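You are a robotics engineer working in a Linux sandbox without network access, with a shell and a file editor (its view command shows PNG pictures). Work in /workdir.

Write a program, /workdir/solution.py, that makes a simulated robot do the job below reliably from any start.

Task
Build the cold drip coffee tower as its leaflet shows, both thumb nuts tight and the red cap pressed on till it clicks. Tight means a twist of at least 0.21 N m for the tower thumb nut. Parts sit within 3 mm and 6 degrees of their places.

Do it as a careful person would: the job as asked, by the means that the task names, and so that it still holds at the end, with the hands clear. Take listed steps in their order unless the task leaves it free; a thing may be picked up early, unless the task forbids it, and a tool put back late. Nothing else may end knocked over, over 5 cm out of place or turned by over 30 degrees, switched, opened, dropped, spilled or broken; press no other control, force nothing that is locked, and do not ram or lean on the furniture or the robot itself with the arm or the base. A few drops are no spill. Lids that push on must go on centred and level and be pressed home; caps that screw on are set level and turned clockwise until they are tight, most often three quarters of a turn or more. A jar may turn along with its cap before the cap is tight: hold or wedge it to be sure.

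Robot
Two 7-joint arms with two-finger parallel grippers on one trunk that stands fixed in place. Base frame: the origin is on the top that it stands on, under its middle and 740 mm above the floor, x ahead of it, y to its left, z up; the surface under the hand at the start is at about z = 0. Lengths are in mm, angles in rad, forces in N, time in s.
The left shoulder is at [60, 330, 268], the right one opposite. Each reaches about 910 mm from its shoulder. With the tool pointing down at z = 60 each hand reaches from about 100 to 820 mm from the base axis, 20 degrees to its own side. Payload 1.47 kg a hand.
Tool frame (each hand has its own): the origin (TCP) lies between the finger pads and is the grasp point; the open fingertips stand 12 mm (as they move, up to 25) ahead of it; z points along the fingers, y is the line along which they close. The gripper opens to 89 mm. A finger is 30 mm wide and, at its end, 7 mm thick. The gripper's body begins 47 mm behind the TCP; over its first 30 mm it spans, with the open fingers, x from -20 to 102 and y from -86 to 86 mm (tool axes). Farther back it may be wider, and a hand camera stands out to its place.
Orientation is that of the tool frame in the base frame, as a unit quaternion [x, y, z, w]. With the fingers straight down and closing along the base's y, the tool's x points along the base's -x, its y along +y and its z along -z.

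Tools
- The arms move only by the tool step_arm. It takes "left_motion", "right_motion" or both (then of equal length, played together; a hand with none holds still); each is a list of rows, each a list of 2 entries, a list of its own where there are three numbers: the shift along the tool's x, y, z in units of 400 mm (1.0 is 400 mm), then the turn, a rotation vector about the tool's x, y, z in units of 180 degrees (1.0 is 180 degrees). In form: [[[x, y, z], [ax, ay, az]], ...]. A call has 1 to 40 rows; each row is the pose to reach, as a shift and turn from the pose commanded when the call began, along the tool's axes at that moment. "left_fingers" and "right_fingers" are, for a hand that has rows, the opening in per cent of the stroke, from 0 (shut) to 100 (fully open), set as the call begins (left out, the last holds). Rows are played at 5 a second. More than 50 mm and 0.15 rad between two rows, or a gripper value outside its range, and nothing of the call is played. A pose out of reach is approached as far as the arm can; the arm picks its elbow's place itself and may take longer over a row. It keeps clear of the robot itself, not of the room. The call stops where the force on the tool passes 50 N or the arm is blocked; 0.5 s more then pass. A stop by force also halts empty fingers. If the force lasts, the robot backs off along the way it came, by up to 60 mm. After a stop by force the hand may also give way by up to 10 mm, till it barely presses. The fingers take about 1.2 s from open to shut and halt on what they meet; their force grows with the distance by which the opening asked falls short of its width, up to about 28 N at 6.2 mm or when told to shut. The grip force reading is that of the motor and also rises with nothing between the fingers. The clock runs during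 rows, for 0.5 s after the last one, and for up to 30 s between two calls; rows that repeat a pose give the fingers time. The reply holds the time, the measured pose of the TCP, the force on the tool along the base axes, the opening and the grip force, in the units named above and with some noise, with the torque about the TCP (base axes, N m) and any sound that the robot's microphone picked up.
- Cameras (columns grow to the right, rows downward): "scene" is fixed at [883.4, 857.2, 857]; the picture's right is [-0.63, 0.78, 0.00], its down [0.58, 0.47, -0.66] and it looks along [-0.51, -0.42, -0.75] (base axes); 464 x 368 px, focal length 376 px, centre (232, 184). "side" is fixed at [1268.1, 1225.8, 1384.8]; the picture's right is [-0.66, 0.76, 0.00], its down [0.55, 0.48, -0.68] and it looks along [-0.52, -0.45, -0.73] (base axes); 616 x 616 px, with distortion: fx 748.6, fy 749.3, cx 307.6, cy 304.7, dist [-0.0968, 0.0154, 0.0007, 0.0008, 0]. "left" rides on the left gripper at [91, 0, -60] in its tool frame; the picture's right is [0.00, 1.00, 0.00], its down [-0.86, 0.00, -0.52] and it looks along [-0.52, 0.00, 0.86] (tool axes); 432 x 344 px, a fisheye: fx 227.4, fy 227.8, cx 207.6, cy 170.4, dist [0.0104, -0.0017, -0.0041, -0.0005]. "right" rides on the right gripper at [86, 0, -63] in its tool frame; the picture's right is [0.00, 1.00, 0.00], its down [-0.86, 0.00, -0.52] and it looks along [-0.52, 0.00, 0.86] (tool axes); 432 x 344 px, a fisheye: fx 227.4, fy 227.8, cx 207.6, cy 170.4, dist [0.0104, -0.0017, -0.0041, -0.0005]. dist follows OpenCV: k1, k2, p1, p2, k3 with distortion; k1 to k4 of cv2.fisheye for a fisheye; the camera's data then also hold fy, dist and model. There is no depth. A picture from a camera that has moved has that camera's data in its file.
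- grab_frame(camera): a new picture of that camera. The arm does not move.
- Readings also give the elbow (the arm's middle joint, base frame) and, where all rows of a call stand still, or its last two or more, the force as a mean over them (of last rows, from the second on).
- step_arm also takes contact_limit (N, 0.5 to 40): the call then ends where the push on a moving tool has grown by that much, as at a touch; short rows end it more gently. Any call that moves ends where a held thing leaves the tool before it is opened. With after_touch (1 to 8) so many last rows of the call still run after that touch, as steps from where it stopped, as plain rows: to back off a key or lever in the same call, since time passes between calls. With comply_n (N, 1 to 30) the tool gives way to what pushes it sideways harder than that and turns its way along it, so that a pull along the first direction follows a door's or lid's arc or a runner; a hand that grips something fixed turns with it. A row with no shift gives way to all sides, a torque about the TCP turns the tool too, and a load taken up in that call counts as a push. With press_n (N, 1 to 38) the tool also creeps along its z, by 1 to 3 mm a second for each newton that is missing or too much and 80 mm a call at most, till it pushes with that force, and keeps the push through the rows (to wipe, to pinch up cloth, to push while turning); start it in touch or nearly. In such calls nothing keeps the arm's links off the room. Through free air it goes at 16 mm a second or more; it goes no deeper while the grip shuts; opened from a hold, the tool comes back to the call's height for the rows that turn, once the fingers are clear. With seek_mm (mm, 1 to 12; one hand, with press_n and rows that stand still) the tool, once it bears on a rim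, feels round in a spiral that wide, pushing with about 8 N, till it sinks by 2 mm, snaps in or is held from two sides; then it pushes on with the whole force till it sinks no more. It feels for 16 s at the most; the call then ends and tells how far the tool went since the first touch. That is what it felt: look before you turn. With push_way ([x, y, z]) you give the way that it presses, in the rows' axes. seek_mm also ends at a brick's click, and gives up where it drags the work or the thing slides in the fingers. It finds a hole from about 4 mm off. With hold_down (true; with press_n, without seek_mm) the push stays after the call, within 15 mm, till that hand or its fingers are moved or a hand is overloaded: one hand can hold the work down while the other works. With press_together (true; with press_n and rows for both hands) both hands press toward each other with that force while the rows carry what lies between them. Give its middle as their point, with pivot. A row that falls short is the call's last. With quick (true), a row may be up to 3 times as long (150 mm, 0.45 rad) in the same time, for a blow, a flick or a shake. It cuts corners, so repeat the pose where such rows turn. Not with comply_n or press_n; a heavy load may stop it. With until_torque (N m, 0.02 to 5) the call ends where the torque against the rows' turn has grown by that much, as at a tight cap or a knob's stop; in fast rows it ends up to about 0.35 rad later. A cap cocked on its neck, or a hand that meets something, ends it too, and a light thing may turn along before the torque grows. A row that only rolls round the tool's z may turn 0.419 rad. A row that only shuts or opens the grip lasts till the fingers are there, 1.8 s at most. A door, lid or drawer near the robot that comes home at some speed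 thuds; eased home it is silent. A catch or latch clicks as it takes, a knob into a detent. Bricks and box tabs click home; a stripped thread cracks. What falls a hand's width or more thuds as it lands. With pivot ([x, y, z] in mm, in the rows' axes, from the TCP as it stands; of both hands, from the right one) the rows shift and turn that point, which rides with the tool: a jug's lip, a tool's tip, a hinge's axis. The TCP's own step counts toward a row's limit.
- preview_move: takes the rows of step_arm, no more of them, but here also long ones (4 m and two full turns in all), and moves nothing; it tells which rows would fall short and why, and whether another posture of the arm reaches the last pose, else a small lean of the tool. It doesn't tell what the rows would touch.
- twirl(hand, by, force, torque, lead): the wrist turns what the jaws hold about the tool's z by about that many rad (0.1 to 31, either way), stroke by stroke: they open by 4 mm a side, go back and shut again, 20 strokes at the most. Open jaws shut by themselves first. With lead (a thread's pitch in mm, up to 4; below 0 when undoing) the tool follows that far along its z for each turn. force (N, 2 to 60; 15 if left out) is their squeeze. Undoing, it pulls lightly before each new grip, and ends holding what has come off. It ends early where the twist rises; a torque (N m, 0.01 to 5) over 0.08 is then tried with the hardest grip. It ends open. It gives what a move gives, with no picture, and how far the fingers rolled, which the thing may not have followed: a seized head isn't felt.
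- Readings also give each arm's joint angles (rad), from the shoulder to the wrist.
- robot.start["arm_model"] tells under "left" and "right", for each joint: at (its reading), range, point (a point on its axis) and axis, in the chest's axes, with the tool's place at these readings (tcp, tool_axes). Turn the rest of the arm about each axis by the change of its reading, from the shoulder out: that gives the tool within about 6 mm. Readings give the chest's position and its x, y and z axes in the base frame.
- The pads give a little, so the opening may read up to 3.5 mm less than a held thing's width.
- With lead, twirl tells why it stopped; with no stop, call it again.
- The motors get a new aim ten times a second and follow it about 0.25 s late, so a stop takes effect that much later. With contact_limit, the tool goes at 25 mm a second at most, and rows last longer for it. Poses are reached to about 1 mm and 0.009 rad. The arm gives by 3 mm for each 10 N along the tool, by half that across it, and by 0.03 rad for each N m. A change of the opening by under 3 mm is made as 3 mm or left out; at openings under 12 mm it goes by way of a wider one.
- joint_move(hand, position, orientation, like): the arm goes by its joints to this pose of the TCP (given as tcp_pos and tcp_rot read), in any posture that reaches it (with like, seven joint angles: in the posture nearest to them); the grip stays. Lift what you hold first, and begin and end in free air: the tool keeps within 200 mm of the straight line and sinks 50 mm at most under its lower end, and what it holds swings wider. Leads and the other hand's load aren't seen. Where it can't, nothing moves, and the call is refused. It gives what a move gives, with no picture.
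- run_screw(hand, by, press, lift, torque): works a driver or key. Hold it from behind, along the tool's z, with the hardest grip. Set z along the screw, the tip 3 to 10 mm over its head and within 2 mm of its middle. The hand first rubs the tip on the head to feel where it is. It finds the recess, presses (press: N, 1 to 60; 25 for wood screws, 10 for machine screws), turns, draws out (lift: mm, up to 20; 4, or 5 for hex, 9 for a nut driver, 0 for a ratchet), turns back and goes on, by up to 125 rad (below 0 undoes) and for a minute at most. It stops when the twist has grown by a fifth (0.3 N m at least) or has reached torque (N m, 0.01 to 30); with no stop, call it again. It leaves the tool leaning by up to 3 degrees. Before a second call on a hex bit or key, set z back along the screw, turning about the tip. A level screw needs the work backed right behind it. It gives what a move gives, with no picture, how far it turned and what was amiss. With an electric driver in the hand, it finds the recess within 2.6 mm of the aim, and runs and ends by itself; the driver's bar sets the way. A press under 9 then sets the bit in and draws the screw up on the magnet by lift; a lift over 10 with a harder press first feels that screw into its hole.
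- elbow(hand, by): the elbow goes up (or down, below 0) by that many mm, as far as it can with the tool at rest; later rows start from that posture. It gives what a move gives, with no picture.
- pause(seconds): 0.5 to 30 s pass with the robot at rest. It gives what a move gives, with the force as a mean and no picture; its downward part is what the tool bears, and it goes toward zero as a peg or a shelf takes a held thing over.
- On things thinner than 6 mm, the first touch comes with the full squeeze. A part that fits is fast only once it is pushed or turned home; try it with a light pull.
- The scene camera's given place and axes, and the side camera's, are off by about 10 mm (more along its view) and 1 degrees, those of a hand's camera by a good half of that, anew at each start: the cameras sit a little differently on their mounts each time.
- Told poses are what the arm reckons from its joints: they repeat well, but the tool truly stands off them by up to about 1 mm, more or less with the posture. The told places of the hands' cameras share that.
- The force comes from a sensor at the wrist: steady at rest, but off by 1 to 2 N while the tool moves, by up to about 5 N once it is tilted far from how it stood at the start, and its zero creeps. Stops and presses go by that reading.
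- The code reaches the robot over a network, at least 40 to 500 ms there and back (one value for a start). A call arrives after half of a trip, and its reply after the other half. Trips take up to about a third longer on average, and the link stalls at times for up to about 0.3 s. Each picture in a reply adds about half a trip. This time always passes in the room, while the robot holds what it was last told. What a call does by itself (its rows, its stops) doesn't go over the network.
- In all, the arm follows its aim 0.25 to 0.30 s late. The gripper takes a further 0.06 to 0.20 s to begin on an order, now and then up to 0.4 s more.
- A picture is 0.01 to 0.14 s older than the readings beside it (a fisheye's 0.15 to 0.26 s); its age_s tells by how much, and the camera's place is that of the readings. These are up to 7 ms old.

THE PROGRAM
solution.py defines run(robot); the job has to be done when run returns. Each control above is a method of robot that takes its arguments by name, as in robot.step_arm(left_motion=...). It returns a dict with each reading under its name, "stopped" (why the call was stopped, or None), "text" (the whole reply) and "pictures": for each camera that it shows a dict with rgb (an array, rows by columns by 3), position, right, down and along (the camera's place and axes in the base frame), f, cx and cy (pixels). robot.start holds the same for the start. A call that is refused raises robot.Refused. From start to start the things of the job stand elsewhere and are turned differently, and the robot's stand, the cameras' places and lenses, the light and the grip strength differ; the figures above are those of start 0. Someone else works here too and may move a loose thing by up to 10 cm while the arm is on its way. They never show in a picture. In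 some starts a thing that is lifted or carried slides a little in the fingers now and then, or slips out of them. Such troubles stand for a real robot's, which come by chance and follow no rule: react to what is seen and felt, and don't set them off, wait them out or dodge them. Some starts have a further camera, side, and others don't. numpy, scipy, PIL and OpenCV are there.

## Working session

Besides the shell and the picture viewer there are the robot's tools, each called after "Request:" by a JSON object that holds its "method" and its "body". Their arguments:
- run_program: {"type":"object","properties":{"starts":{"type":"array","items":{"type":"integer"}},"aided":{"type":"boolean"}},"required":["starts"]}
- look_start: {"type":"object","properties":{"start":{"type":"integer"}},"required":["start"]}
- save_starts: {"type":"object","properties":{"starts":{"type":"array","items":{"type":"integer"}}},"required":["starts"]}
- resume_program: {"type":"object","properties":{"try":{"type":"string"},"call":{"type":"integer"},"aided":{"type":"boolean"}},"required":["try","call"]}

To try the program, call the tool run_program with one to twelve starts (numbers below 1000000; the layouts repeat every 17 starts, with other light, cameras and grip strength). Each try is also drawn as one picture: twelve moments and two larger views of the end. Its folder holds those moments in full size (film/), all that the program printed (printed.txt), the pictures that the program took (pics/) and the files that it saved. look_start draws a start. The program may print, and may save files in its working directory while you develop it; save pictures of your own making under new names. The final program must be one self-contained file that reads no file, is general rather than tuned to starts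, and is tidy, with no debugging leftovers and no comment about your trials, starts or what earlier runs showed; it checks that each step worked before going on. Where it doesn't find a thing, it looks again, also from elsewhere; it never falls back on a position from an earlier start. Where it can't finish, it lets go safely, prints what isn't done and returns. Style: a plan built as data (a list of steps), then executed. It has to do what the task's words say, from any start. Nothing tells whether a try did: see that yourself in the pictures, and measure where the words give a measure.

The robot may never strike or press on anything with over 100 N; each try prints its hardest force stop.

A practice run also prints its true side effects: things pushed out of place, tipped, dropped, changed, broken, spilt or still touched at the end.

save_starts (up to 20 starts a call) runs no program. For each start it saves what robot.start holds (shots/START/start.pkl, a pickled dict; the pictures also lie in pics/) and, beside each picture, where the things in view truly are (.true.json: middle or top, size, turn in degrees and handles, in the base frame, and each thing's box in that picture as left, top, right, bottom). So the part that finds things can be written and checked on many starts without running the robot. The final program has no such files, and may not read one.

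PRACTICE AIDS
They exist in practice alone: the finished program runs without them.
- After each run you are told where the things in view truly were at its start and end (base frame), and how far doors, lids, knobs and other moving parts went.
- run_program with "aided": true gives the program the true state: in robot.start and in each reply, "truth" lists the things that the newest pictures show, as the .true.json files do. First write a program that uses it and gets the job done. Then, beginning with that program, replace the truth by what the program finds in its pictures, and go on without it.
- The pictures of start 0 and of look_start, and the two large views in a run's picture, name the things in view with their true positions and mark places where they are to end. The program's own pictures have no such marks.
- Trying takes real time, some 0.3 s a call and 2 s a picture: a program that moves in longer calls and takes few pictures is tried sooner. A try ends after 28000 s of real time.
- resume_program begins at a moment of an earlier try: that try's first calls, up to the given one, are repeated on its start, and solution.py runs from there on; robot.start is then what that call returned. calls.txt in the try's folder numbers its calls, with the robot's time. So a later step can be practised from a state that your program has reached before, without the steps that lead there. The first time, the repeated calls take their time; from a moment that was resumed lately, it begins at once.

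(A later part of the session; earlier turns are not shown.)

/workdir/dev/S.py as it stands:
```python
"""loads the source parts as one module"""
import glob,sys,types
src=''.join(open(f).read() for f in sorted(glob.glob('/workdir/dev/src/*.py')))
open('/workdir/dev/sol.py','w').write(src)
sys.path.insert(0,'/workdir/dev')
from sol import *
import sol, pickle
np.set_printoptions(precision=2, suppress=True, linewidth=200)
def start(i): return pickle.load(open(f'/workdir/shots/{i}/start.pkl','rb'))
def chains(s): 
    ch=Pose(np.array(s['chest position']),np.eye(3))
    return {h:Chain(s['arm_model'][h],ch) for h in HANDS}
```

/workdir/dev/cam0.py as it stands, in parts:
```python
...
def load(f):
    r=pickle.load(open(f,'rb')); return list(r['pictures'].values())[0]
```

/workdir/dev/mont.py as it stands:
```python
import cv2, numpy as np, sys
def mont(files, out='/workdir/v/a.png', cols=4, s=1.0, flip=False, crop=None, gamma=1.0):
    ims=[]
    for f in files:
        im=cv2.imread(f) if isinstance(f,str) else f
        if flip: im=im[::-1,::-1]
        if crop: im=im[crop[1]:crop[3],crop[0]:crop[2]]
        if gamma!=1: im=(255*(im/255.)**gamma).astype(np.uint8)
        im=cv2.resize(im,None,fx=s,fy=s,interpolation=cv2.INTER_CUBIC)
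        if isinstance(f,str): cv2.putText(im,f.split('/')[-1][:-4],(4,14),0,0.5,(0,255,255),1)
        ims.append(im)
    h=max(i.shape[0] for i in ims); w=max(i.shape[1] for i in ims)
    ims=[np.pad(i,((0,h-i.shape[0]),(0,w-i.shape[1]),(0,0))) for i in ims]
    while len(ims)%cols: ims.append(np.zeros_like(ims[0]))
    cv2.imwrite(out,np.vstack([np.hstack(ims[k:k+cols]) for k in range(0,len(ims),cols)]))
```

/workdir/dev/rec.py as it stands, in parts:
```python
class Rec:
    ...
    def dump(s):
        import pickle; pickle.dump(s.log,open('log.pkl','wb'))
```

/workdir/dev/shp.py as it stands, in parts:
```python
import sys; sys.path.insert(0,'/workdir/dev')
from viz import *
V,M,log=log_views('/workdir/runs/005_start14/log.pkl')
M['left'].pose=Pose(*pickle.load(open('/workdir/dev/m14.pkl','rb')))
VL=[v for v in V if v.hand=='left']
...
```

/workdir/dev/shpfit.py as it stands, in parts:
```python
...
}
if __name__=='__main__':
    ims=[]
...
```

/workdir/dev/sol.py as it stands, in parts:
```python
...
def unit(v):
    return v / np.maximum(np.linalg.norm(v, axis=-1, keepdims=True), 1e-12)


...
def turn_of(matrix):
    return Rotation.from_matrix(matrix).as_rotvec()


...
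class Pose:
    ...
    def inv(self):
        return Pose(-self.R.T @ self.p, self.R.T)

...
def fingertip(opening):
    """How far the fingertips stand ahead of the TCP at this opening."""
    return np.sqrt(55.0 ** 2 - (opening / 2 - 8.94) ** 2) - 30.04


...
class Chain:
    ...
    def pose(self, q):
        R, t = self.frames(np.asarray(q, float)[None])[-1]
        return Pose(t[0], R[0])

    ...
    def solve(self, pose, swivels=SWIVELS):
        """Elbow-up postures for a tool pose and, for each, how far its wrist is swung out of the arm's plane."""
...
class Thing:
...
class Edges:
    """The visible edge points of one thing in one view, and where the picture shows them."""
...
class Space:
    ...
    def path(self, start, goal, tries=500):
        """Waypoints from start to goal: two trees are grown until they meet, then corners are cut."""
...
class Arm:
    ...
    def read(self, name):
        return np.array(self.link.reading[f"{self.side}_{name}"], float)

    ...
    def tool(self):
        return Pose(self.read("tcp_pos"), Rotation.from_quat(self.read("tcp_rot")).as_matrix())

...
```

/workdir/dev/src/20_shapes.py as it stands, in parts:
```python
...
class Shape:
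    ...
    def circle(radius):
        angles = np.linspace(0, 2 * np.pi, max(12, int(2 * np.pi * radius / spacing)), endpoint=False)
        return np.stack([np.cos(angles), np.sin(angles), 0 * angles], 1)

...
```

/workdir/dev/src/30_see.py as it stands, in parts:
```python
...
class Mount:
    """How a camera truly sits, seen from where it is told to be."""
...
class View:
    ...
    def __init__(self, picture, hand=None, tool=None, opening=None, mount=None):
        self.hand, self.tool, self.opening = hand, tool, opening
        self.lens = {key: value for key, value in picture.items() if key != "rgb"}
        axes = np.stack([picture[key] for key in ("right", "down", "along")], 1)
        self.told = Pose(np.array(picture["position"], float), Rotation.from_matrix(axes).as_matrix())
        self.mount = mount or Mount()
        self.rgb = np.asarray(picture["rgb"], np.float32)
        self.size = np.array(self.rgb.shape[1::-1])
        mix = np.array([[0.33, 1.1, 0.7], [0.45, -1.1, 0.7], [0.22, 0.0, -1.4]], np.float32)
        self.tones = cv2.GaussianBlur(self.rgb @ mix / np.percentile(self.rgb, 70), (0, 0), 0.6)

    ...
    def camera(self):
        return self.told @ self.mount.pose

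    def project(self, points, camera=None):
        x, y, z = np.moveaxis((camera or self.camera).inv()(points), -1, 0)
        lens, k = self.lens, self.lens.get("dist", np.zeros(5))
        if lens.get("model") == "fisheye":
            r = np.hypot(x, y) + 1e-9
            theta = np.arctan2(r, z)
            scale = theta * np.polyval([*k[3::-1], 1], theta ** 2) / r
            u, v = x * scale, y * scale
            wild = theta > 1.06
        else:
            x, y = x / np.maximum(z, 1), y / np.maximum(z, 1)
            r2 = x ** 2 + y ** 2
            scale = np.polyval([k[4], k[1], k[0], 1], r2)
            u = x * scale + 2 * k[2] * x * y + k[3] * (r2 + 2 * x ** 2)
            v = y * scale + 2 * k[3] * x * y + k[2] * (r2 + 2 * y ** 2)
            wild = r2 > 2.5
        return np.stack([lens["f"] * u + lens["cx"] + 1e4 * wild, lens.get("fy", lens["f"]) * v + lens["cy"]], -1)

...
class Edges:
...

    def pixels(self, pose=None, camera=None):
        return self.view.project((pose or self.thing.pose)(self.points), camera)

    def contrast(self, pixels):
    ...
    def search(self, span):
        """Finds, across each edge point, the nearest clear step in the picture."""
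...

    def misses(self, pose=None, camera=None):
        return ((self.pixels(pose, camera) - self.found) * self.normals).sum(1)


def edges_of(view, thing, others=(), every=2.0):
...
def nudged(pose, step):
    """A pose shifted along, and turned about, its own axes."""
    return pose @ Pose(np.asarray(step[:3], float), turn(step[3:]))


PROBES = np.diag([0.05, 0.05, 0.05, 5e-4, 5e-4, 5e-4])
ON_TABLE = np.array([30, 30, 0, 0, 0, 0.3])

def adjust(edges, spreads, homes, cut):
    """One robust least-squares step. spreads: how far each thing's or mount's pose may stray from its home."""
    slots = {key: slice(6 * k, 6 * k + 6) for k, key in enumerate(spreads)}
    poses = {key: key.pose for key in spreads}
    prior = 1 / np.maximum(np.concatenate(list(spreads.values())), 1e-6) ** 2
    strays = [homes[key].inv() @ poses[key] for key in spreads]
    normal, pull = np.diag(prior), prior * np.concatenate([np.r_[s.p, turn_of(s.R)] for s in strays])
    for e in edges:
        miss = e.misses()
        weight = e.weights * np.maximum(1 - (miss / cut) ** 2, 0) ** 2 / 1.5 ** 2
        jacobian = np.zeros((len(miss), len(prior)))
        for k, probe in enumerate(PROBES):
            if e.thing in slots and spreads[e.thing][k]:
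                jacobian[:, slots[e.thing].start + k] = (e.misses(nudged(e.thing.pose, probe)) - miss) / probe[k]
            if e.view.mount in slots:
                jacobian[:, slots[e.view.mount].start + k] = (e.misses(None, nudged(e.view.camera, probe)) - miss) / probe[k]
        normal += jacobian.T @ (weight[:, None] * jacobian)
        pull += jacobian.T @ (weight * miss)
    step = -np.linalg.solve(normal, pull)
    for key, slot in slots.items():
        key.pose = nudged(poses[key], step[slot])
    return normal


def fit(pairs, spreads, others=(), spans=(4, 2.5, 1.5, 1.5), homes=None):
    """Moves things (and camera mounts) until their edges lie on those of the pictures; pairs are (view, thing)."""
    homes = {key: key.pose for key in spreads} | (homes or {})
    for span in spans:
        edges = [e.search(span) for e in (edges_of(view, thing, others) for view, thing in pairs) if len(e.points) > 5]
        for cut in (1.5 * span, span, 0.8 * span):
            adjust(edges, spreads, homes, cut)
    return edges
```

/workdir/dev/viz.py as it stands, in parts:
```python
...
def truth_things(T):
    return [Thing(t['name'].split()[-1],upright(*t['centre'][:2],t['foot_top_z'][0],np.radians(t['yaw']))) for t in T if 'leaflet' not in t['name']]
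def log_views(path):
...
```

View /workdir/v/a.png

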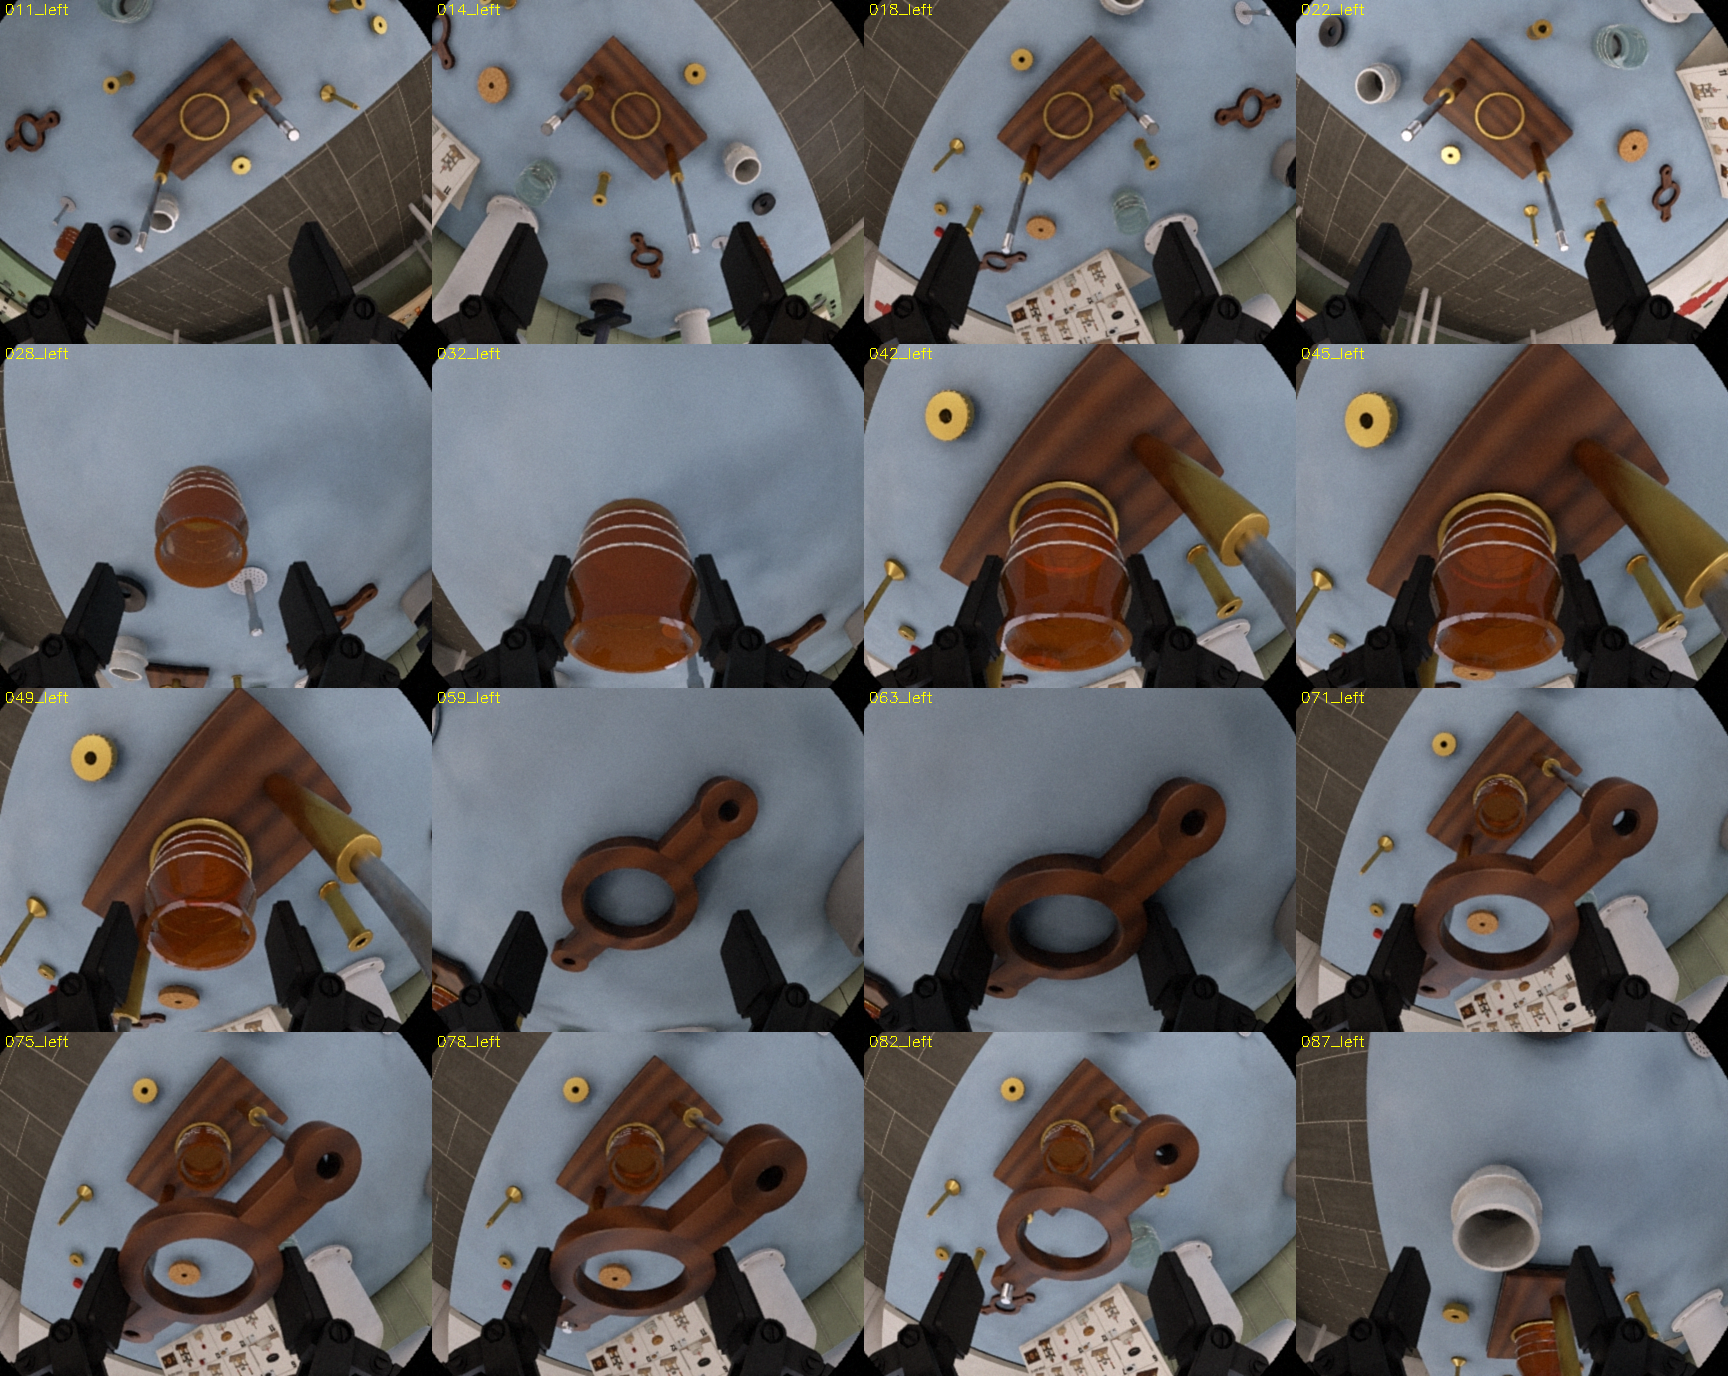

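```bash
cd /workdir/dev; python - <<'E'
s=open('src/30_see.py').read()
s=s.replace("""        self.mount = mount or Mount()
""","""        self.mount, self.pose = mount or Mount(), Pose(np.zeros(3))
""")
s=s.replace("return self.told @ self.mount.pose\n","return self.told @ self.mount.pose @ self.pose\n")
s=s.replace('''    def project(self, points, camera=None):
        x, y, z = np.moveaxis((camera or self.camera).inv()(points), -1, 0)''','''    def project(self, points):
        x, y, z = np.moveaxis(self.camera.inv()(points), -1, 0)''')
s=s.replace('''    def pixels(self, pose=None, camera=None):
        return self.view.project((pose or self.thing.pose)(self.points), camera)
''','''    def pixels(self, shift=0.0):
        return self.view.project(self.thing.pose(self.points) + shift)
''')
s=s.replace('''    def misses(self, pose=None, camera=None):
        return ((self.pixels(pose, camera) - self.found) * self.normals).sum(1)
''','''    def misses(self, shift=0.0):
        return ((self.pixels(shift) - self.found) * self.normals).sum(-1)
''')
a=s.index('PROBES ='); b=s.index('def fit(')
s=s[:a]+'''def adjust(edges, spreads, homes, cut):
    """One robust least-squares step. spreads: how far the pose of each thing, mount or view may stray from home."""
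    slots = {key: np.arange(6 * k, 6 * k + 6) for k, key in enumerate(spreads)}
    prior = 1 / np.maximum(np.concatenate(list(spreads.values())), 1e-6) ** 2
    strays = [homes[key].inv() @ key.pose for key in spreads]
    normal, pull = np.diag(prior), prior * np.concatenate([np.r_[s.p, turn_of(s.R)] for s in strays])
    for e in edges:
        miss, placed = e.misses(), e.thing.pose(e.points)
        slope = (e.misses(0.05 * np.eye(3)[:, None]) - miss).T / 0.05
        movers = [(key, frame, sign) for key, frame, sign in
                  ((e.thing, e.thing.pose, 1), (e.view.mount, e.view.camera, -1), (e.view, e.view.camera, -1)) if key in slots]
        jacobian = np.hstack([sign * np.hstack([slope @ frame.R, np.cross(placed - frame.p, slope) @ frame.R])
                              for _, frame, sign in movers])
        slot = np.concatenate([slots[key] for key, _, _ in movers])
        weight = e.weights * np.maximum(1 - (miss / cut) ** 2, 0) ** 2 / 1.5 ** 2
        normal[np.ix_(slot, slot)] += jacobian.T @ (weight[:, None] * jacobian)
        pull[slot] += jacobian.T @ (weight * miss)
    step = -np.linalg.solve(normal, pull)
    for key, slot in slots.items():
        key.pose = nudged(key.pose, step[slot])
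    return normal


'''+s[b:]
open('src/30_see.py','w').write(s)
E
cat > cal2.py <<'E'
import sys,time; sys.path.insert(0,'/workdir/dev')
from viz import *
import copy
def bundle(VL,M,fs=1.0,slack=0.3,kinds=None,verbose=True,maxd=520):
    pool={}; pairs=[]; oth={}
    for v in VL:
        v.pose=Pose(np.zeros(3))
        if not hasattr(v,'f0'): v.f0=(v.lens['f'],v.lens['fy'])
        v.lens['f'],v.lens['fy']=v.f0[0]*fs,v.f0[1]*fs
        T=[]
        for t,tt in zip(truth_things(v.truth),[x for x in v.truth if 'leaflet' not in x['name']]):
            key=(t.kind,*t.pose.p,tt['yaw']); t=pool.setdefault(key,t); T.append(t)
            if t.pose.p[2]==0 and tt['tilt']==0 and (kinds is None or t.kind in kinds) and np.linalg.norm(t.pose.p-v.camera.p)<maxd: pairs.append((v,t))
        oth[v]=T
    things={t for v,t in pairs}; home={t:t.pose for t in things}
    sp={t:np.array([1,1,0.3,0,0,0.02*(t.kind in('shelf','base'))]) for t in things}; sp[M]=np.array([6,6,6,.012,.012,.012])
    for v in VL: sp[v]=np.array([1,1,1,.002,.002,.002])*slack
    homes={k:k.pose for k in sp}; homes[M]=Pose(np.zeros(3))
    for span in (4,2.5,1.5,1.5):
        E=[e.search(span) for e in (edges_of(v,t,oth[v]) for v,t in pairs) if len(e.points)>10]
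        for cut in (1.5*span,span,0.8*span): N=adjust(E,sp,homes,cut)
    k=list(sp).index(M); sd=np.sqrt(np.diag(np.linalg.inv(N))[6*k:6*k+6])
    m=np.concatenate([e.misses() for e in E]); w=np.concatenate([e.weights for e in E])
    print('fs',fs,'mount',M.pose.p,np.degrees(turn_of(M.pose.R)),'sd',sd[:3],np.degrees(sd[3:]),'cost',round(float((w*np.minimum(m**2,1)).sum()/w.sum()),4),len(m),'slack rms',np.sqrt(np.mean([v.pose.p**2 for v in VL],0)))
    if verbose:
        for t in things:
            if sum(e.thing is t for e in E)>3: print('  ',t.kind,home[t].p,t.pose.p-home[t].p,round(float(np.median(np.abs(np.concatenate([e.misses() for e in E if e.thing is t])))),2))
    return E
if __name__=='__main__':
    V,M,log=log_views('/workdir/runs/005_start14/log.pkl')
    M['left'].pose=Pose(*pickle.load(open('/workdir/dev/m14.pkl','rb')))
    VL=[v for v in V if v.hand=='left']
    use=VL[:6]+[v for k,v in enumerate(VL[6:]) if k%5<3]
    t0=time.time(); bundle(use,M['left']); print(time.time()-t0)
    pickle.dump((M['left'].pose.p,M['left'].pose.R),open('/workdir/dev/m14b.pkl','wb'))
    for v in use: print(v.k,v.tool.p,v.camera.R@v.pose.p,np.degrees(v.camera.R@turn_of(v.pose.R)))
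    for fs in (0.99,0.995,1.005,1.01): bundle(use,M['left'],fs,verbose=False)
E
python cal2.py
```

```text
fs 1.0 mount [ 5.72 -2.33 -1.46] [-0.29  0.1   0.07] sd [0.12 0.11 0.1 ] [0.02 0.02 0.02] cost 0.2626 50583 slack rms [0.28 0.27 0.19]
   sieve [322. -18.   0.] [-0.61 -0.83 -0.04] 0.34
   sleeve [358. 711.   0.] [ 0.81  0.79 -0.25] 0.43
   shelf [257. 147.   0.] [ 0.39  0.05 -0.4 ] 0.28
   jar [516. 211.   0.] [ 1.36 -0.76  0.43] 0.47
   base [286. 296.   0.] [ 0.14  0.08 -0.12] 0.55
   sieve [321. -18.   0.] [ 0.23 -0.34 -0.05] 0.32
   sleeve [472. 595.   0.] [1.07 0.81 0.01] 0.43
   nut [205.   9.   0.] [-0.34 -0.69 -0.47] 0.32
   lid [393. 631.   0.] [ 0.43  0.79 -0.8 ] 0.23
   shelf [211. 601.   0.] [-0.22  1.3  -0.29] 0.31
   valve [281. 464.   0.] [ 0.2   0.51 -0.11] 0.28
   cap [440. 442.   0.] [ 0.59  0.07 -0.3 ] 0.32
   valve [285. 464.   0.] [-0.4   0.23  0.07] 0.31
   nut [521. 518.   0.] [ 1.02 -0.2  -0.34] 0.31
   jar [514. 213.   0.] [ 0.82 -0.95  0.37] 0.41
   cup [355.  57.   0.] [-0.   -0.32  0.54] 0.34
   carafe [479. 339.   0.] [ 0.8  -0.5   0.46] 0.45
   cup [410.  98.   0.] [ 0.46 -0.7   0.44] 0.35
   shelf [257. 147.   0.] [-0.03 -0.34 -0.15] 0.34
   spreader [ 350. -139.    0.] [ 0.23 -1.64  0.26] 0.26
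   sleeve [472. 595.   0.] [ 0.88  0.58 -0.17] 0.37
   carafe [485. 339.   0.] [ 0.94 -0.14  0.9 ] 0.42
12.56884217262268
3 [286.  295.6 270.2] [0.32 0.04 0.03] [-0.01 -0.01 -0.  ]
5 [293.1 277.  270.2] [ 0.01 -0.41  0.22] [-0.02 -0.01  0.01]
7 [308.2 316.5 270.7] [-0.36 -0.12  0.34] [-0.02  0.02 -0.01]
9 [339.5 269.5 269.9] [0.02 0.53 0.37] [ 0.03  0.02 -0.02]
11 [285.9 295.8 270.2] [0.11 0.48 0.38] [ 0.03  0.   -0.01]
15 [285.4 296.2 150.7] [-0.3  -0.3  -0.14] [-0.    0.01  0.02]
20 [408.7 283.9 236.3] [-0.09  0.2   0.4 ] [0.   0.02 0.  ]
22 [463.4 327.  136.6] [ 0.14  0.23 -0.15] [ 0.01 -0.01  0.02]
24 [502.2 356.6 121.4] [0.22 0.19 0.08] [ 0.01 -0.    0.02]
46 [181.6 156.7 277.6] [-0.41  0.    0.38] [0.01 0.03 0.01]
48 [236.8 149.4  81.6] [-0.38  0.07 -0.48] [-0.02  0.01 -0.03]
50 [285.9 143.4  67.3] [-0.15 -0.03 -0.47] [-0.01 -0.    0.  ]
72 [319.1  93.6 129.4] [-0.16 -0.25 -0.04] [-0.02  0.01 -0.02]
74 [389.4  97.1 124.1] [ 0.11 -0.38  0.01] [-0.02  0.    0.  ]
76 [439.3  99.5 108.8] [ 0.25 -0.25 -0.24] [-0.01 -0.01 -0.01]
98 [234.1   8.1 125.9] [-0.31 -0.21  0.35] [-0.    0.01  0.02]
100 [299.9 -12.  120.6] [-0.09 -0.22  0.  ] [-0.01  0.    0.01]
102 [348.1 -26.  105. ] [ 0.01 -0.21  0.04] [-0.01  0.    0.  ]
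124 [263.5 -99.3  91.4] [-0.   -0.25 -0.  ] [-0.01  0.    0.02]
126 [ 329.4 -124.1   85.4] [-0.09 -0.57 -0.05] [-0.02  0.    0.01]
128 [ 375.7 -142.3   69.4] [ 0.22 -0.5  -0.19] [-0.02 -0.01  0.01]
150 [440.7 511.2 141.1] [-0.07  0.24  0.07] [ 0.01  0.01 -0.01]
152 [464.3 576.8 136.5] [0.   0.38 0.09] [ 0.02  0.   -0.01]
154 [482.2 623.1 120.8] [ 0.14  0.28 -0.07] [ 0.03 -0.01 -0.  ]
176 [431.5 178.4 144.6] [ 0.02 -0.07 -0.11] [-0.01 -0.01 -0.02]
178 [495.9 204.8 139. ] [ 0.3  -0.01 -0.01] [-0.   -0.02 -0.  ]
180 [541.7 224.2 124. ] [ 0.36 -0.21 -0.22] [-0.   -0.02  0.01]
202 [246.3 380.4 163. ] [-0.63  0.2  -0.08] [ 0.02  0.03 -0.02]
204 [272.4 446.4 158.1] [-0.57  0.18 -0.16] [ 0.03  0.04 -0.02]
206 [291.6 492.5 142.4] [-0.49  0.29 -0.01] [ 0.04  0.04 -0.01]
228 [467.6 583.   90.6] [ 0.32 -0.07  0.03] [ 0.01 -0.01  0.01]
230 [409.5 621.2  85.5] [0.29 0.13 0.01] [ 0.01 -0.01  0.03]
232 [366.7 647.5  71.2] [ 0.17  0.23 -0.08] [ 0.02 -0.    0.02]
257 [157.9  53.1 623.2] [0. 0. 0.] [0. 0. 0.]
259 [197.3  19.7  12.2] [ 0.23 -0.21 -0.2 ] [-0.01 -0.   -0.  ]
261 [227.7 -11.8  68.8] [ 0.05 -0.1  -0.2 ] [-0.01  0.   -0.  ]
283 [387.  370.2 151.6] [-0.09  0.04  0.15] [0.   0.01 0.01]
285 [429.2 426.2  86.4] [0.1  0.57 0.03] [0.02 0.01 0.01]
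287 [459.4 466.2  71.4] [-0.13  0.31 -0.07] [ 0.02 -0.01 -0.03]
fs 0.99 mount [ 6.04 -2.13  1.07] [-0.23  0.05  0.08] sd [0.12 0.11 0.1 ] [0.02 0.02 0.02] cost 0.2847 50875 slack rms [0.32 0.34 0.24]
fs 0.995 mount [ 5.9  -2.24 -0.2 ] [-0.26  0.07  0.07] sd [0.12 0.11 0.1 ] [0.02 0.02 0.02] cost 0.2656 51122 slack rms [0.3  0.31 0.18]
fs 1.005 mount [ 5.52 -2.32 -2.63] [-0.3   0.12  0.06] sd [0.12 0.11 0.1 ] [0.02 0.02 0.02] cost 0.2646 50361 slack rms [0.23 0.26 0.28]
fs 1.01 mount [ 5.32 -2.48 -3.85] [-0.34  0.15  0.06] sd [0.12 0.11 0.11] [0.02 0.02 0.02] cost 0.282 50221 slack rms [0.2  0.24 0.38]
```

```bash
cd /workdir/dev; cat > fing.py <<'E'
import sys,time; sys.path.insert(0,'/workdir/dev')
from viz import *
V,M,log=log_views('/workdir/runs/005_start14/log.pkl')
M['left'].pose=Pose(*pickle.load(open('/workdir/dev/m14b.pkl','rb')))
VL=[v for v in V if v.hand=='left']
def crop(v,k=5,box=(90,195,340,344),g=0.5):
    im=(255*(v.rgb[box[1]:box[3],box[0]:box[2],::-1]/255)**g).astype(np.uint8); im=cv2.resize(im,None,fx=k,fy=k,interpolation=cv2.INTER_CUBIC)
    return im,lambda P:((P-box[:2]+.5)*k-.5)
if __name__=='__main__':
    print([(v.k,v.opening) for v in VL])
    ims=[]
    for kk in (126,15,80,109):
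        v=min(VL,key=lambda v:abs(v.k-kk)); im,f=crop(v,k=3.6,box=(70,195,340,344))
        h=v.opening/2; t=fingertip(v.opening)
        for s in (-1,1):
            for x in (-15,15):
                for y in (0,7):
                    for z in (0,10,20,30,40):
                        cv2.circle(im,tuple((f(v.project(v.tool([x,s*(h+y),t-z])))*16).astype(int)),24,(0,255,0) if x>0 else (0,0,255),-1,cv2.LINE_AA,4)
        ims.append(im)
    mont(ims,cols=2)
E
python fing.py
```

```text
[(3, 88.9), (5, 88.9), (7, 88.9), (9, 88.9), (11, 88.9), (15, 52.6), (20, 88.9), (22, 88.9), (24, 88.9), (28, 49.5), (31, 49.5), (46, 88.9), (48, 88.9), (50, 88.9), (54, 74.1), (57, 74.1), (72, 87.8), (74, 87.8), (76, 87.8), (80, 0.0), (83, 0.0), (98, 88.9), (100, 88.9), (102, 88.9), (106, 11.7), (109, 11.7), (124, 88.9), (126, 88.9), (128, 88.9), (132, 51.5), (135, 51.5), (150, 88.9), (152, 88.9), (154, 88.9), (158, 21.4), (161, 21.4), (176, 88.9), (178, 88.9), (180, 88.9), (184, 58.1), (187, 58.1), (202, 88.9), (204, 88.9), (206, 88.9), (210, 8.2), (213, 8.2), (228, 88.5), (230, 88.5), (232, 88.5), (236, 56.9), (239, 56.9), (257, 88.9), (259, 89.3), (261, 88.9), (265, 30.0), (268, 30.0), (283, 88.9), (285, 88.9), (287, 88.9), (291, 21.4), (294, 21.4)]
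```

View /workdir/v/a.png

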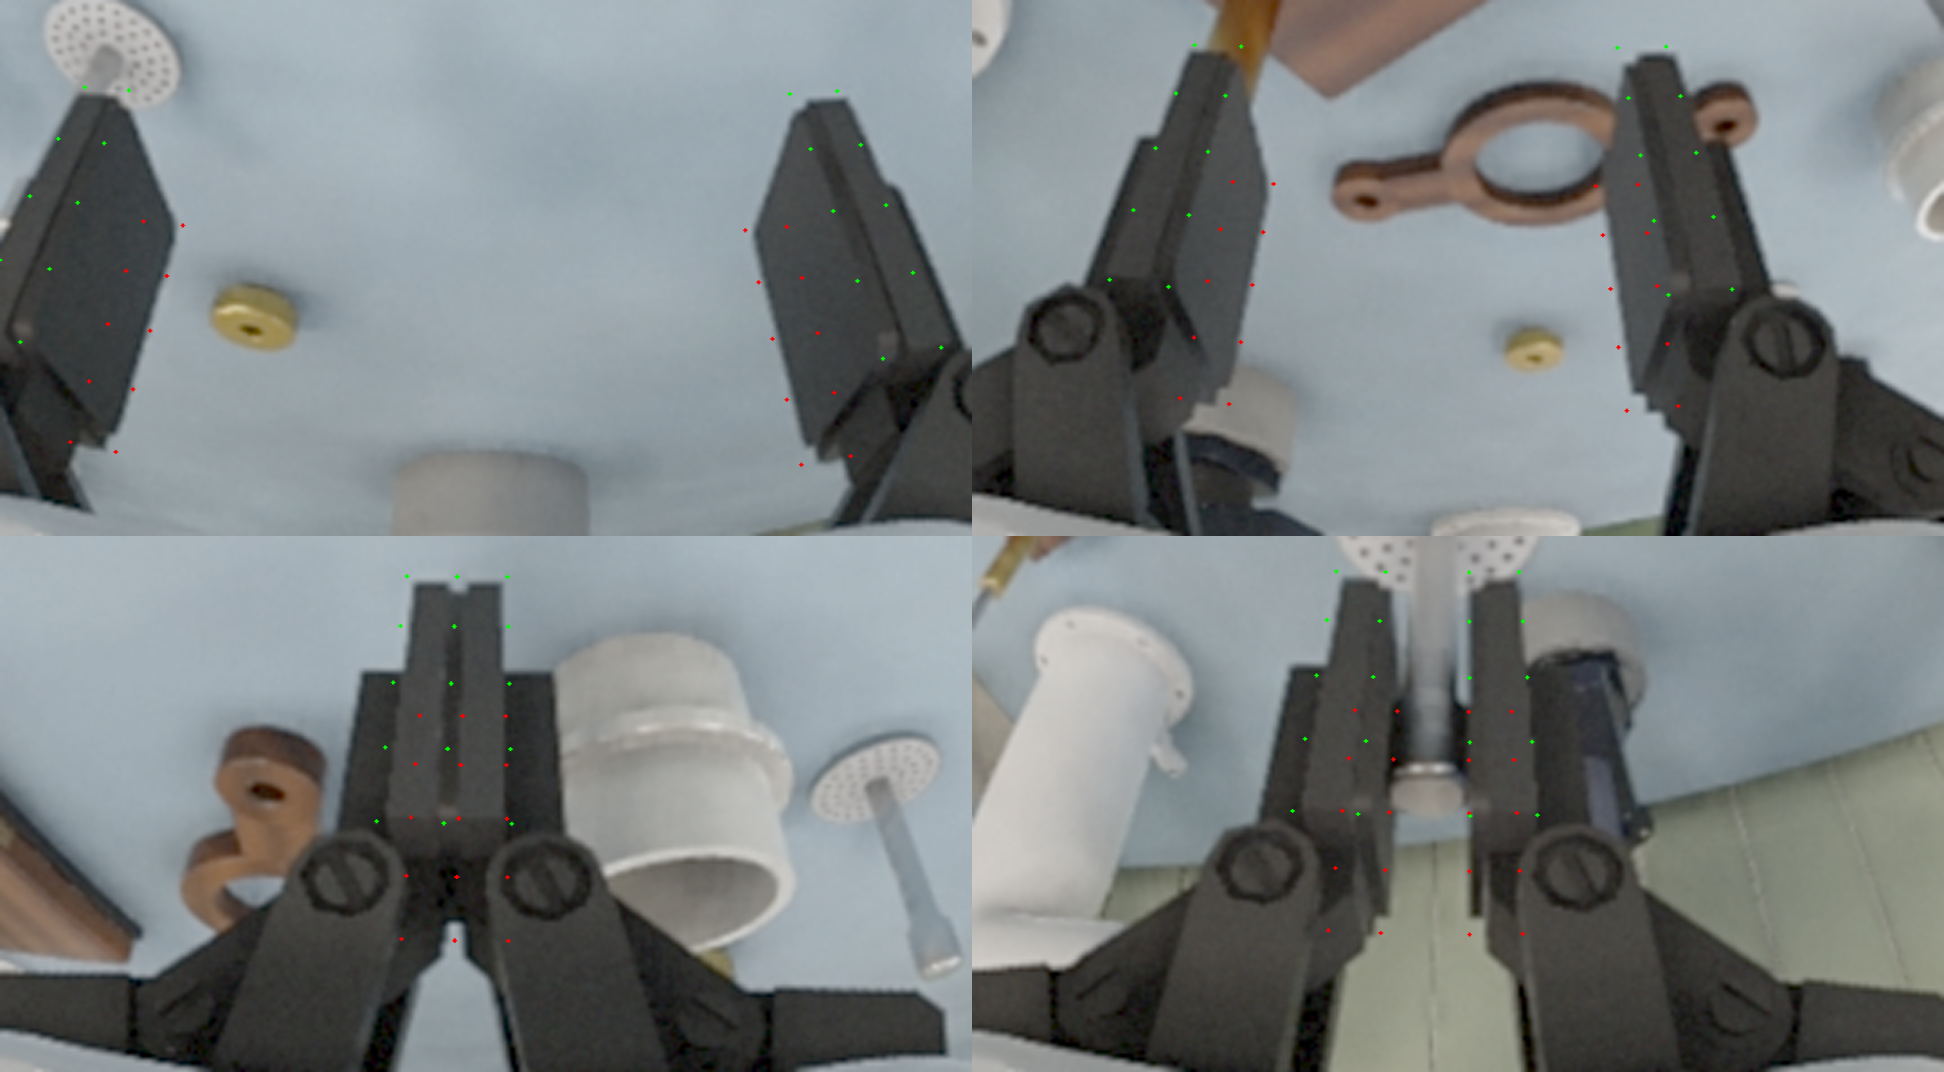

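```bash
cd /workdir/dev; cat > fing2.py <<'E'
from fing import *
from scipy.optimize import least_squares
def lines(p):
    x1,a,y2,y3,z3,x4,x5,z5,y6=p
    return [((x1,2,a),(x1,5.5,a)),((x1,y2,a+1.5),(x1,y2,a+12)),((-11,y3,z3),(11,y3,z3)),((-x4,y3,z3+3),(-x4,y3,34)),((x5,y6,z5+2),(x5,y6,33)),((x5,9,z5),(x5,12,z5))]
def pts(p,opening,use):
    P=[];D=[];N=[]
    for k,(a,b) in enumerate(lines(p)):
        if k not in use: continue
        a,b=np.array(a),np.array(b); n=[4,8,10,16,8,3][k]
        for s in (-1,1):
            f=lambda q:q*[1,s,-1]+[0,s*opening/2,fingertip(opening)]
            P.append(np.linspace(f(a),f(b),n)); D.append(np.tile(unit(f(b)-f(a)),(n,1))); N+= [k]*n
    return np.vstack(P),np.vstack(D),np.array(N)
def E_of(v,p):
    use=(0,1,2,3,4) if v.opening>80 else (0,1,2,3,4,5) if v.opening>52 and v.k<20 else (0,1,4,5)
    P,D,N=pts(p,v.opening,use); t=Thing('cap',v.tool)
    run=v.project(v.tool(P+.5*D))-v.project(v.tool(P))
    return Edges(v,t,P,unit(run[:,::-1]*[1,-1]),N,np.ones(len(P),int)),use
p=np.array([15,1.2,6.3,0.5,1.5,14.5,9,12,14.])
U=[v for v in VL if (v.opening==88.9 or v.opening<23 or v.k==15)]
for span in (4,3,2,1.5,1.5):
    EE=[E_of(v,p) for v in U]; [e.search(span) for e,u in EE]
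    def res(p):
        out=[]
        for e,u in EE:
            e.points=pts(p,e.view.opening,u)[0]; out.append(e.misses()*np.sqrt(e.weights))
        return np.concatenate(out+[(p-p0)*0.3])
    p0=p.copy(); r=least_squares(res,p,loss='cauchy',f_scale=0.3); p=r.x; print(p,np.median(np.abs(r.fun)))
for e,u in EE: print(e.view.k,e.view.opening,[np.round(np.median(e.misses()[e.numbers==k].reshape(2,-1),1),2) for k in u])
ims=[]
for kk in (126,15,80,109):
    v=min(VL,key=lambda v:abs(v.k-kk)); im,f=crop(v,k=3.6,box=(60,195,350,344))
    for q in E_of(v,p)[0].pixels(): cv2.circle(im,tuple((f(q)*16).astype(int)),20,(0,255,0),-1,cv2.LINE_AA,4)
    ims.append(im)
mont(ims,cols=2,s=0.8)
E
python fing2.py
```

```text
[16.33  2.56  6.77  3.42 -3.68 21.6   8.46 11.74 14.12] 0.37742337067830817
[16.36  2.58  6.8   3.42 -3.68 21.59  8.31 11.6  14.2 ] 0.40186775541594205
[16.3   2.52  6.84  3.44 -3.72 21.63  8.18 11.48 14.3 ] 0.36314230627940874
[16.25  2.47  6.86  3.51 -3.86 21.8   7.85 11.17 14.5 ] 0.3206681458703158
[16.24  2.46  6.86  3.53 -3.9  21.84  2.91  6.51 17.91] 0.2913457070668573
3 88.9 [array([-0.47,  0.5 ]), array([-1.14, -1.5 ]), array([0.5 , 1.24]), array([-0.98,  0.26]), array([-0.61, -1.15])]
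5 88.9 [array([0.01, 0.02]), array([-0.81,  1.29]), array([0.44, 0.68]), array([-0.43, -0.6 ]), array([-0.62, -1.14])]
7 88.9 [array([ 0.57, -0.22]), array([ 0.44, -0.73]), array([-0.32, -0.6 ]), array([0.72, 0.54]), array([0.64, 0.35])]
9 88.9 [array([-0.38,  0.71]), array([-0.22, -1.06]), array([-0.16,  0.28]), array([0.06, 0.17]), array([-0.38, -0.08])]
11 88.9 [array([-0.88,  1.04]), array([-1.5, -1.5]), array([0.55, 1.03]), array([-1.05, -0.64]), array([ 2.01, -0.34])]
15 52.6 [array([-0.18,  0.36]), array([-0.07, -1.41]), array([1.5 , 0.48]), array([-1.51,  1.52]), array([-2. ,  1.9]), array([-0.02,  0.46])]
20 88.9 [array([-0.16,  0.15]), array([-0.34, -1.19]), array([-0.17,  0.13]), array([-0.11, -0.1 ]), array([-0.26, -0.19])]
22 88.9 [array([ 0.17, -0.06]), array([-1.05, -1.5 ]), array([0.98, 0.75]), array([-0.8 , -0.81]), array([-0.64, -0.92])]
24 88.9 [array([ 0.84, -0.58]), array([ 0.54, -1.5 ]), array([-0.12,  0.01]), array([ 0.55, -0.11]), array([ 0.72, -0.54])]
46 88.9 [array([-0.24, -0.03]), array([-0.43, -1.22]), array([-0.2, -0.1]), array([0.07, 0.37]), array([-0.27, -0.06])]
48 88.9 [array([-0.08,  0.26]), array([ 0.09, -1.49]), array([-0.37,  0.32]), array([ 0.19, -0.08]), array([ 0.06, -0.48])]
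50 88.9 [array([0.33, 0.36]), array([ 0.21, -0.72]), array([-0.17, -0.14]), array([0.47, 0.4 ]), array([0.7 , 0.21])]
80 0.0 [array([-0.16,  0.15]), array([-0.76,  1.24]), array([-3.62,  5.62]), array([-0.29,  0.16])]
83 0.0 [array([-0.44,  0.49]), array([1.09, 1.  ]), array([-3.64,  6.87]), array([-0.67,  0.57])]
98 88.9 [array([0.61, 0.06]), array([-0.07, -0.8 ]), array([-0.22, -0.26]), array([0.23, 0.4 ]), array([-0.  ,  0.17])]
100 88.9 [array([-0.47,  0.42]), array([-0.31, -1.03]), array([-0.13,  0.08]), array([0.02, 0.1 ]), array([-0.19, -0.09])]
102 88.9 [array([-0.11,  0.14]), array([-0.47, -1.25]), array([0.14, 0.25]), array([-0.3 , -0.17]), array([-0.26, -0.35])]
106 11.7 [array([-0.06,  0.35]), array([-0.13,  0.65]), array([-2.39,  6.66]), array([0.01, 0.12])]
109 11.7 [array([-0.26,  0.66]), array([1.16, 0.15]), array([-2.27,  6.59]), array([-0.34, -1.54])]
124 88.9 [array([ 0.39, -0.17]), array([-0.45, -1.32]), array([ 0.24, -0.17]), array([ 0.02, -0.01]), array([-0.16, -0.23])]
126 88.9 [array([0.06, 0.17]), array([-0.02, -0.97]), array([-0.04, -0.15]), array([0.15, 0.29]), array([-0.08,  0.19])]
128 88.9 [array([-0.39,  0.59]), array([-0.26, -0.77]), array([-0.36, -0.05]), array([0.22, 0.39]), array([-0.01,  0.28])]
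150 88.9 [array([ 0.7 , -0.11]), array([-0.34, -1.32]), array([0.17, 0.08]), array([-0.18, -0.14]), array([-0.18, -0.19])]
152 88.9 [array([0.11, 0.09]), array([-0.85, -1.5 ]), array([0.53, 0.48]), array([-0.34, -0.37]), array([-0.6 , -0.69])]
154 88.9 [array([ 0.21, -0.05]), array([ 0.07, -1.29]), array([-0.2 ,  0.16]), array([ 0.27, -0.08]), array([ 0.33, -0.52])]
158 21.4 [array([ 0.83, -0.83]), array([-0.68,  0.16]), array([-4.52,  5.55]), array([ 0.57, -0.57])]
161 21.4 [array([ 0.39, -0.32]), array([-1.47, -0.74]), array([-1.78,  4.81]), array([-0.25, -0.02])]
176 88.9 [array([ 0.48, -0.21]), array([-0.27, -0.88]), array([ 0.24, -0.41]), array([0.05, 0.29]), array([-0.11,  0.18])]
178 88.9 [array([0.03, 0.1 ]), array([-0.55, -0.92]), array([ 0.45, -0.26]), array([-0.33,  0.17]), array([-0.4 ,  0.12])]
180 88.9 [array([-0.06,  0.04]), array([-0.19, -0.91]), array([ 0.1 , -0.25]), array([0.03, 0.17]), array([0.03, 0.04])]
202 88.9 [array([ 0.44, -0.47]), array([ 0.23, -1.36]), array([-0.29, -0.26]), array([ 0.39, -0.04]), array([ 0.42, -0.34])]
204 88.9 [array([ 0.6, -0.4]), array([-0.39, -1.5 ]), array([0.48, 0.35]), array([-0.1 , -0.57]), array([-0.31, -0.85])]
206 88.9 [array([0.38, 0.13]), array([-0.63, -1.5 ]), array([0.5 , 0.33]), array([-0.23, -0.37]), array([-0.35, -0.58])]
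210 8.2 [array([ 0.39, -0.37]), array([-1.51,  0.1 ]), array([-3.  ,  6.49]), array([ 0.07, -0.35])]
213 8.2 [array([ 1.16, -1.26]), array([-1.51, -0.39]), array([-2.83,  6.1 ]), array([ 0.68, -0.82])]
257 88.9 [array([ 0.65, -0.47]), array([-0.71, -1.5 ]), array([0.76, 0.55]), array([-0.38, -0.81]), array([-0.59, -1.01])]
261 88.9 [array([-0.56,  0.93]), array([-0.86, -0.99]), array([0.01, 0.4 ]), array([-0.3 ,  0.13]), array([-0.61, -0.03])]
283 88.9 [array([0.  , 0.23]), array([ 0.14, -1.12]), array([-0.06,  0.13]), array([0.24, 0.12]), array([ 0.18, -0.09])]
285 88.9 [array([ 0.85, -0.17]), array([-0.29, -1.28]), array([ 0.65, -0.26]), array([0.07, 0.06]), array([-0.02, -0.1 ])]
287 88.9 [array([0.34, 0.26]), array([-0.07, -1.03]), array([ 0.14, -0.17]), array([0.21, 0.37]), array([ 0.23, -0.02])]
291 21.4 [array([ 0.37, -0.27]), array([-1.5 , -1.17]), array([-2.17,  4.45]), array([-0.05,  0.06])]
294 21.4 [array([ 0.93, -0.75]), array([-0.55, -0.42]), array([-4.48,  5.15]), array([ 0.53, -0.48])]
```

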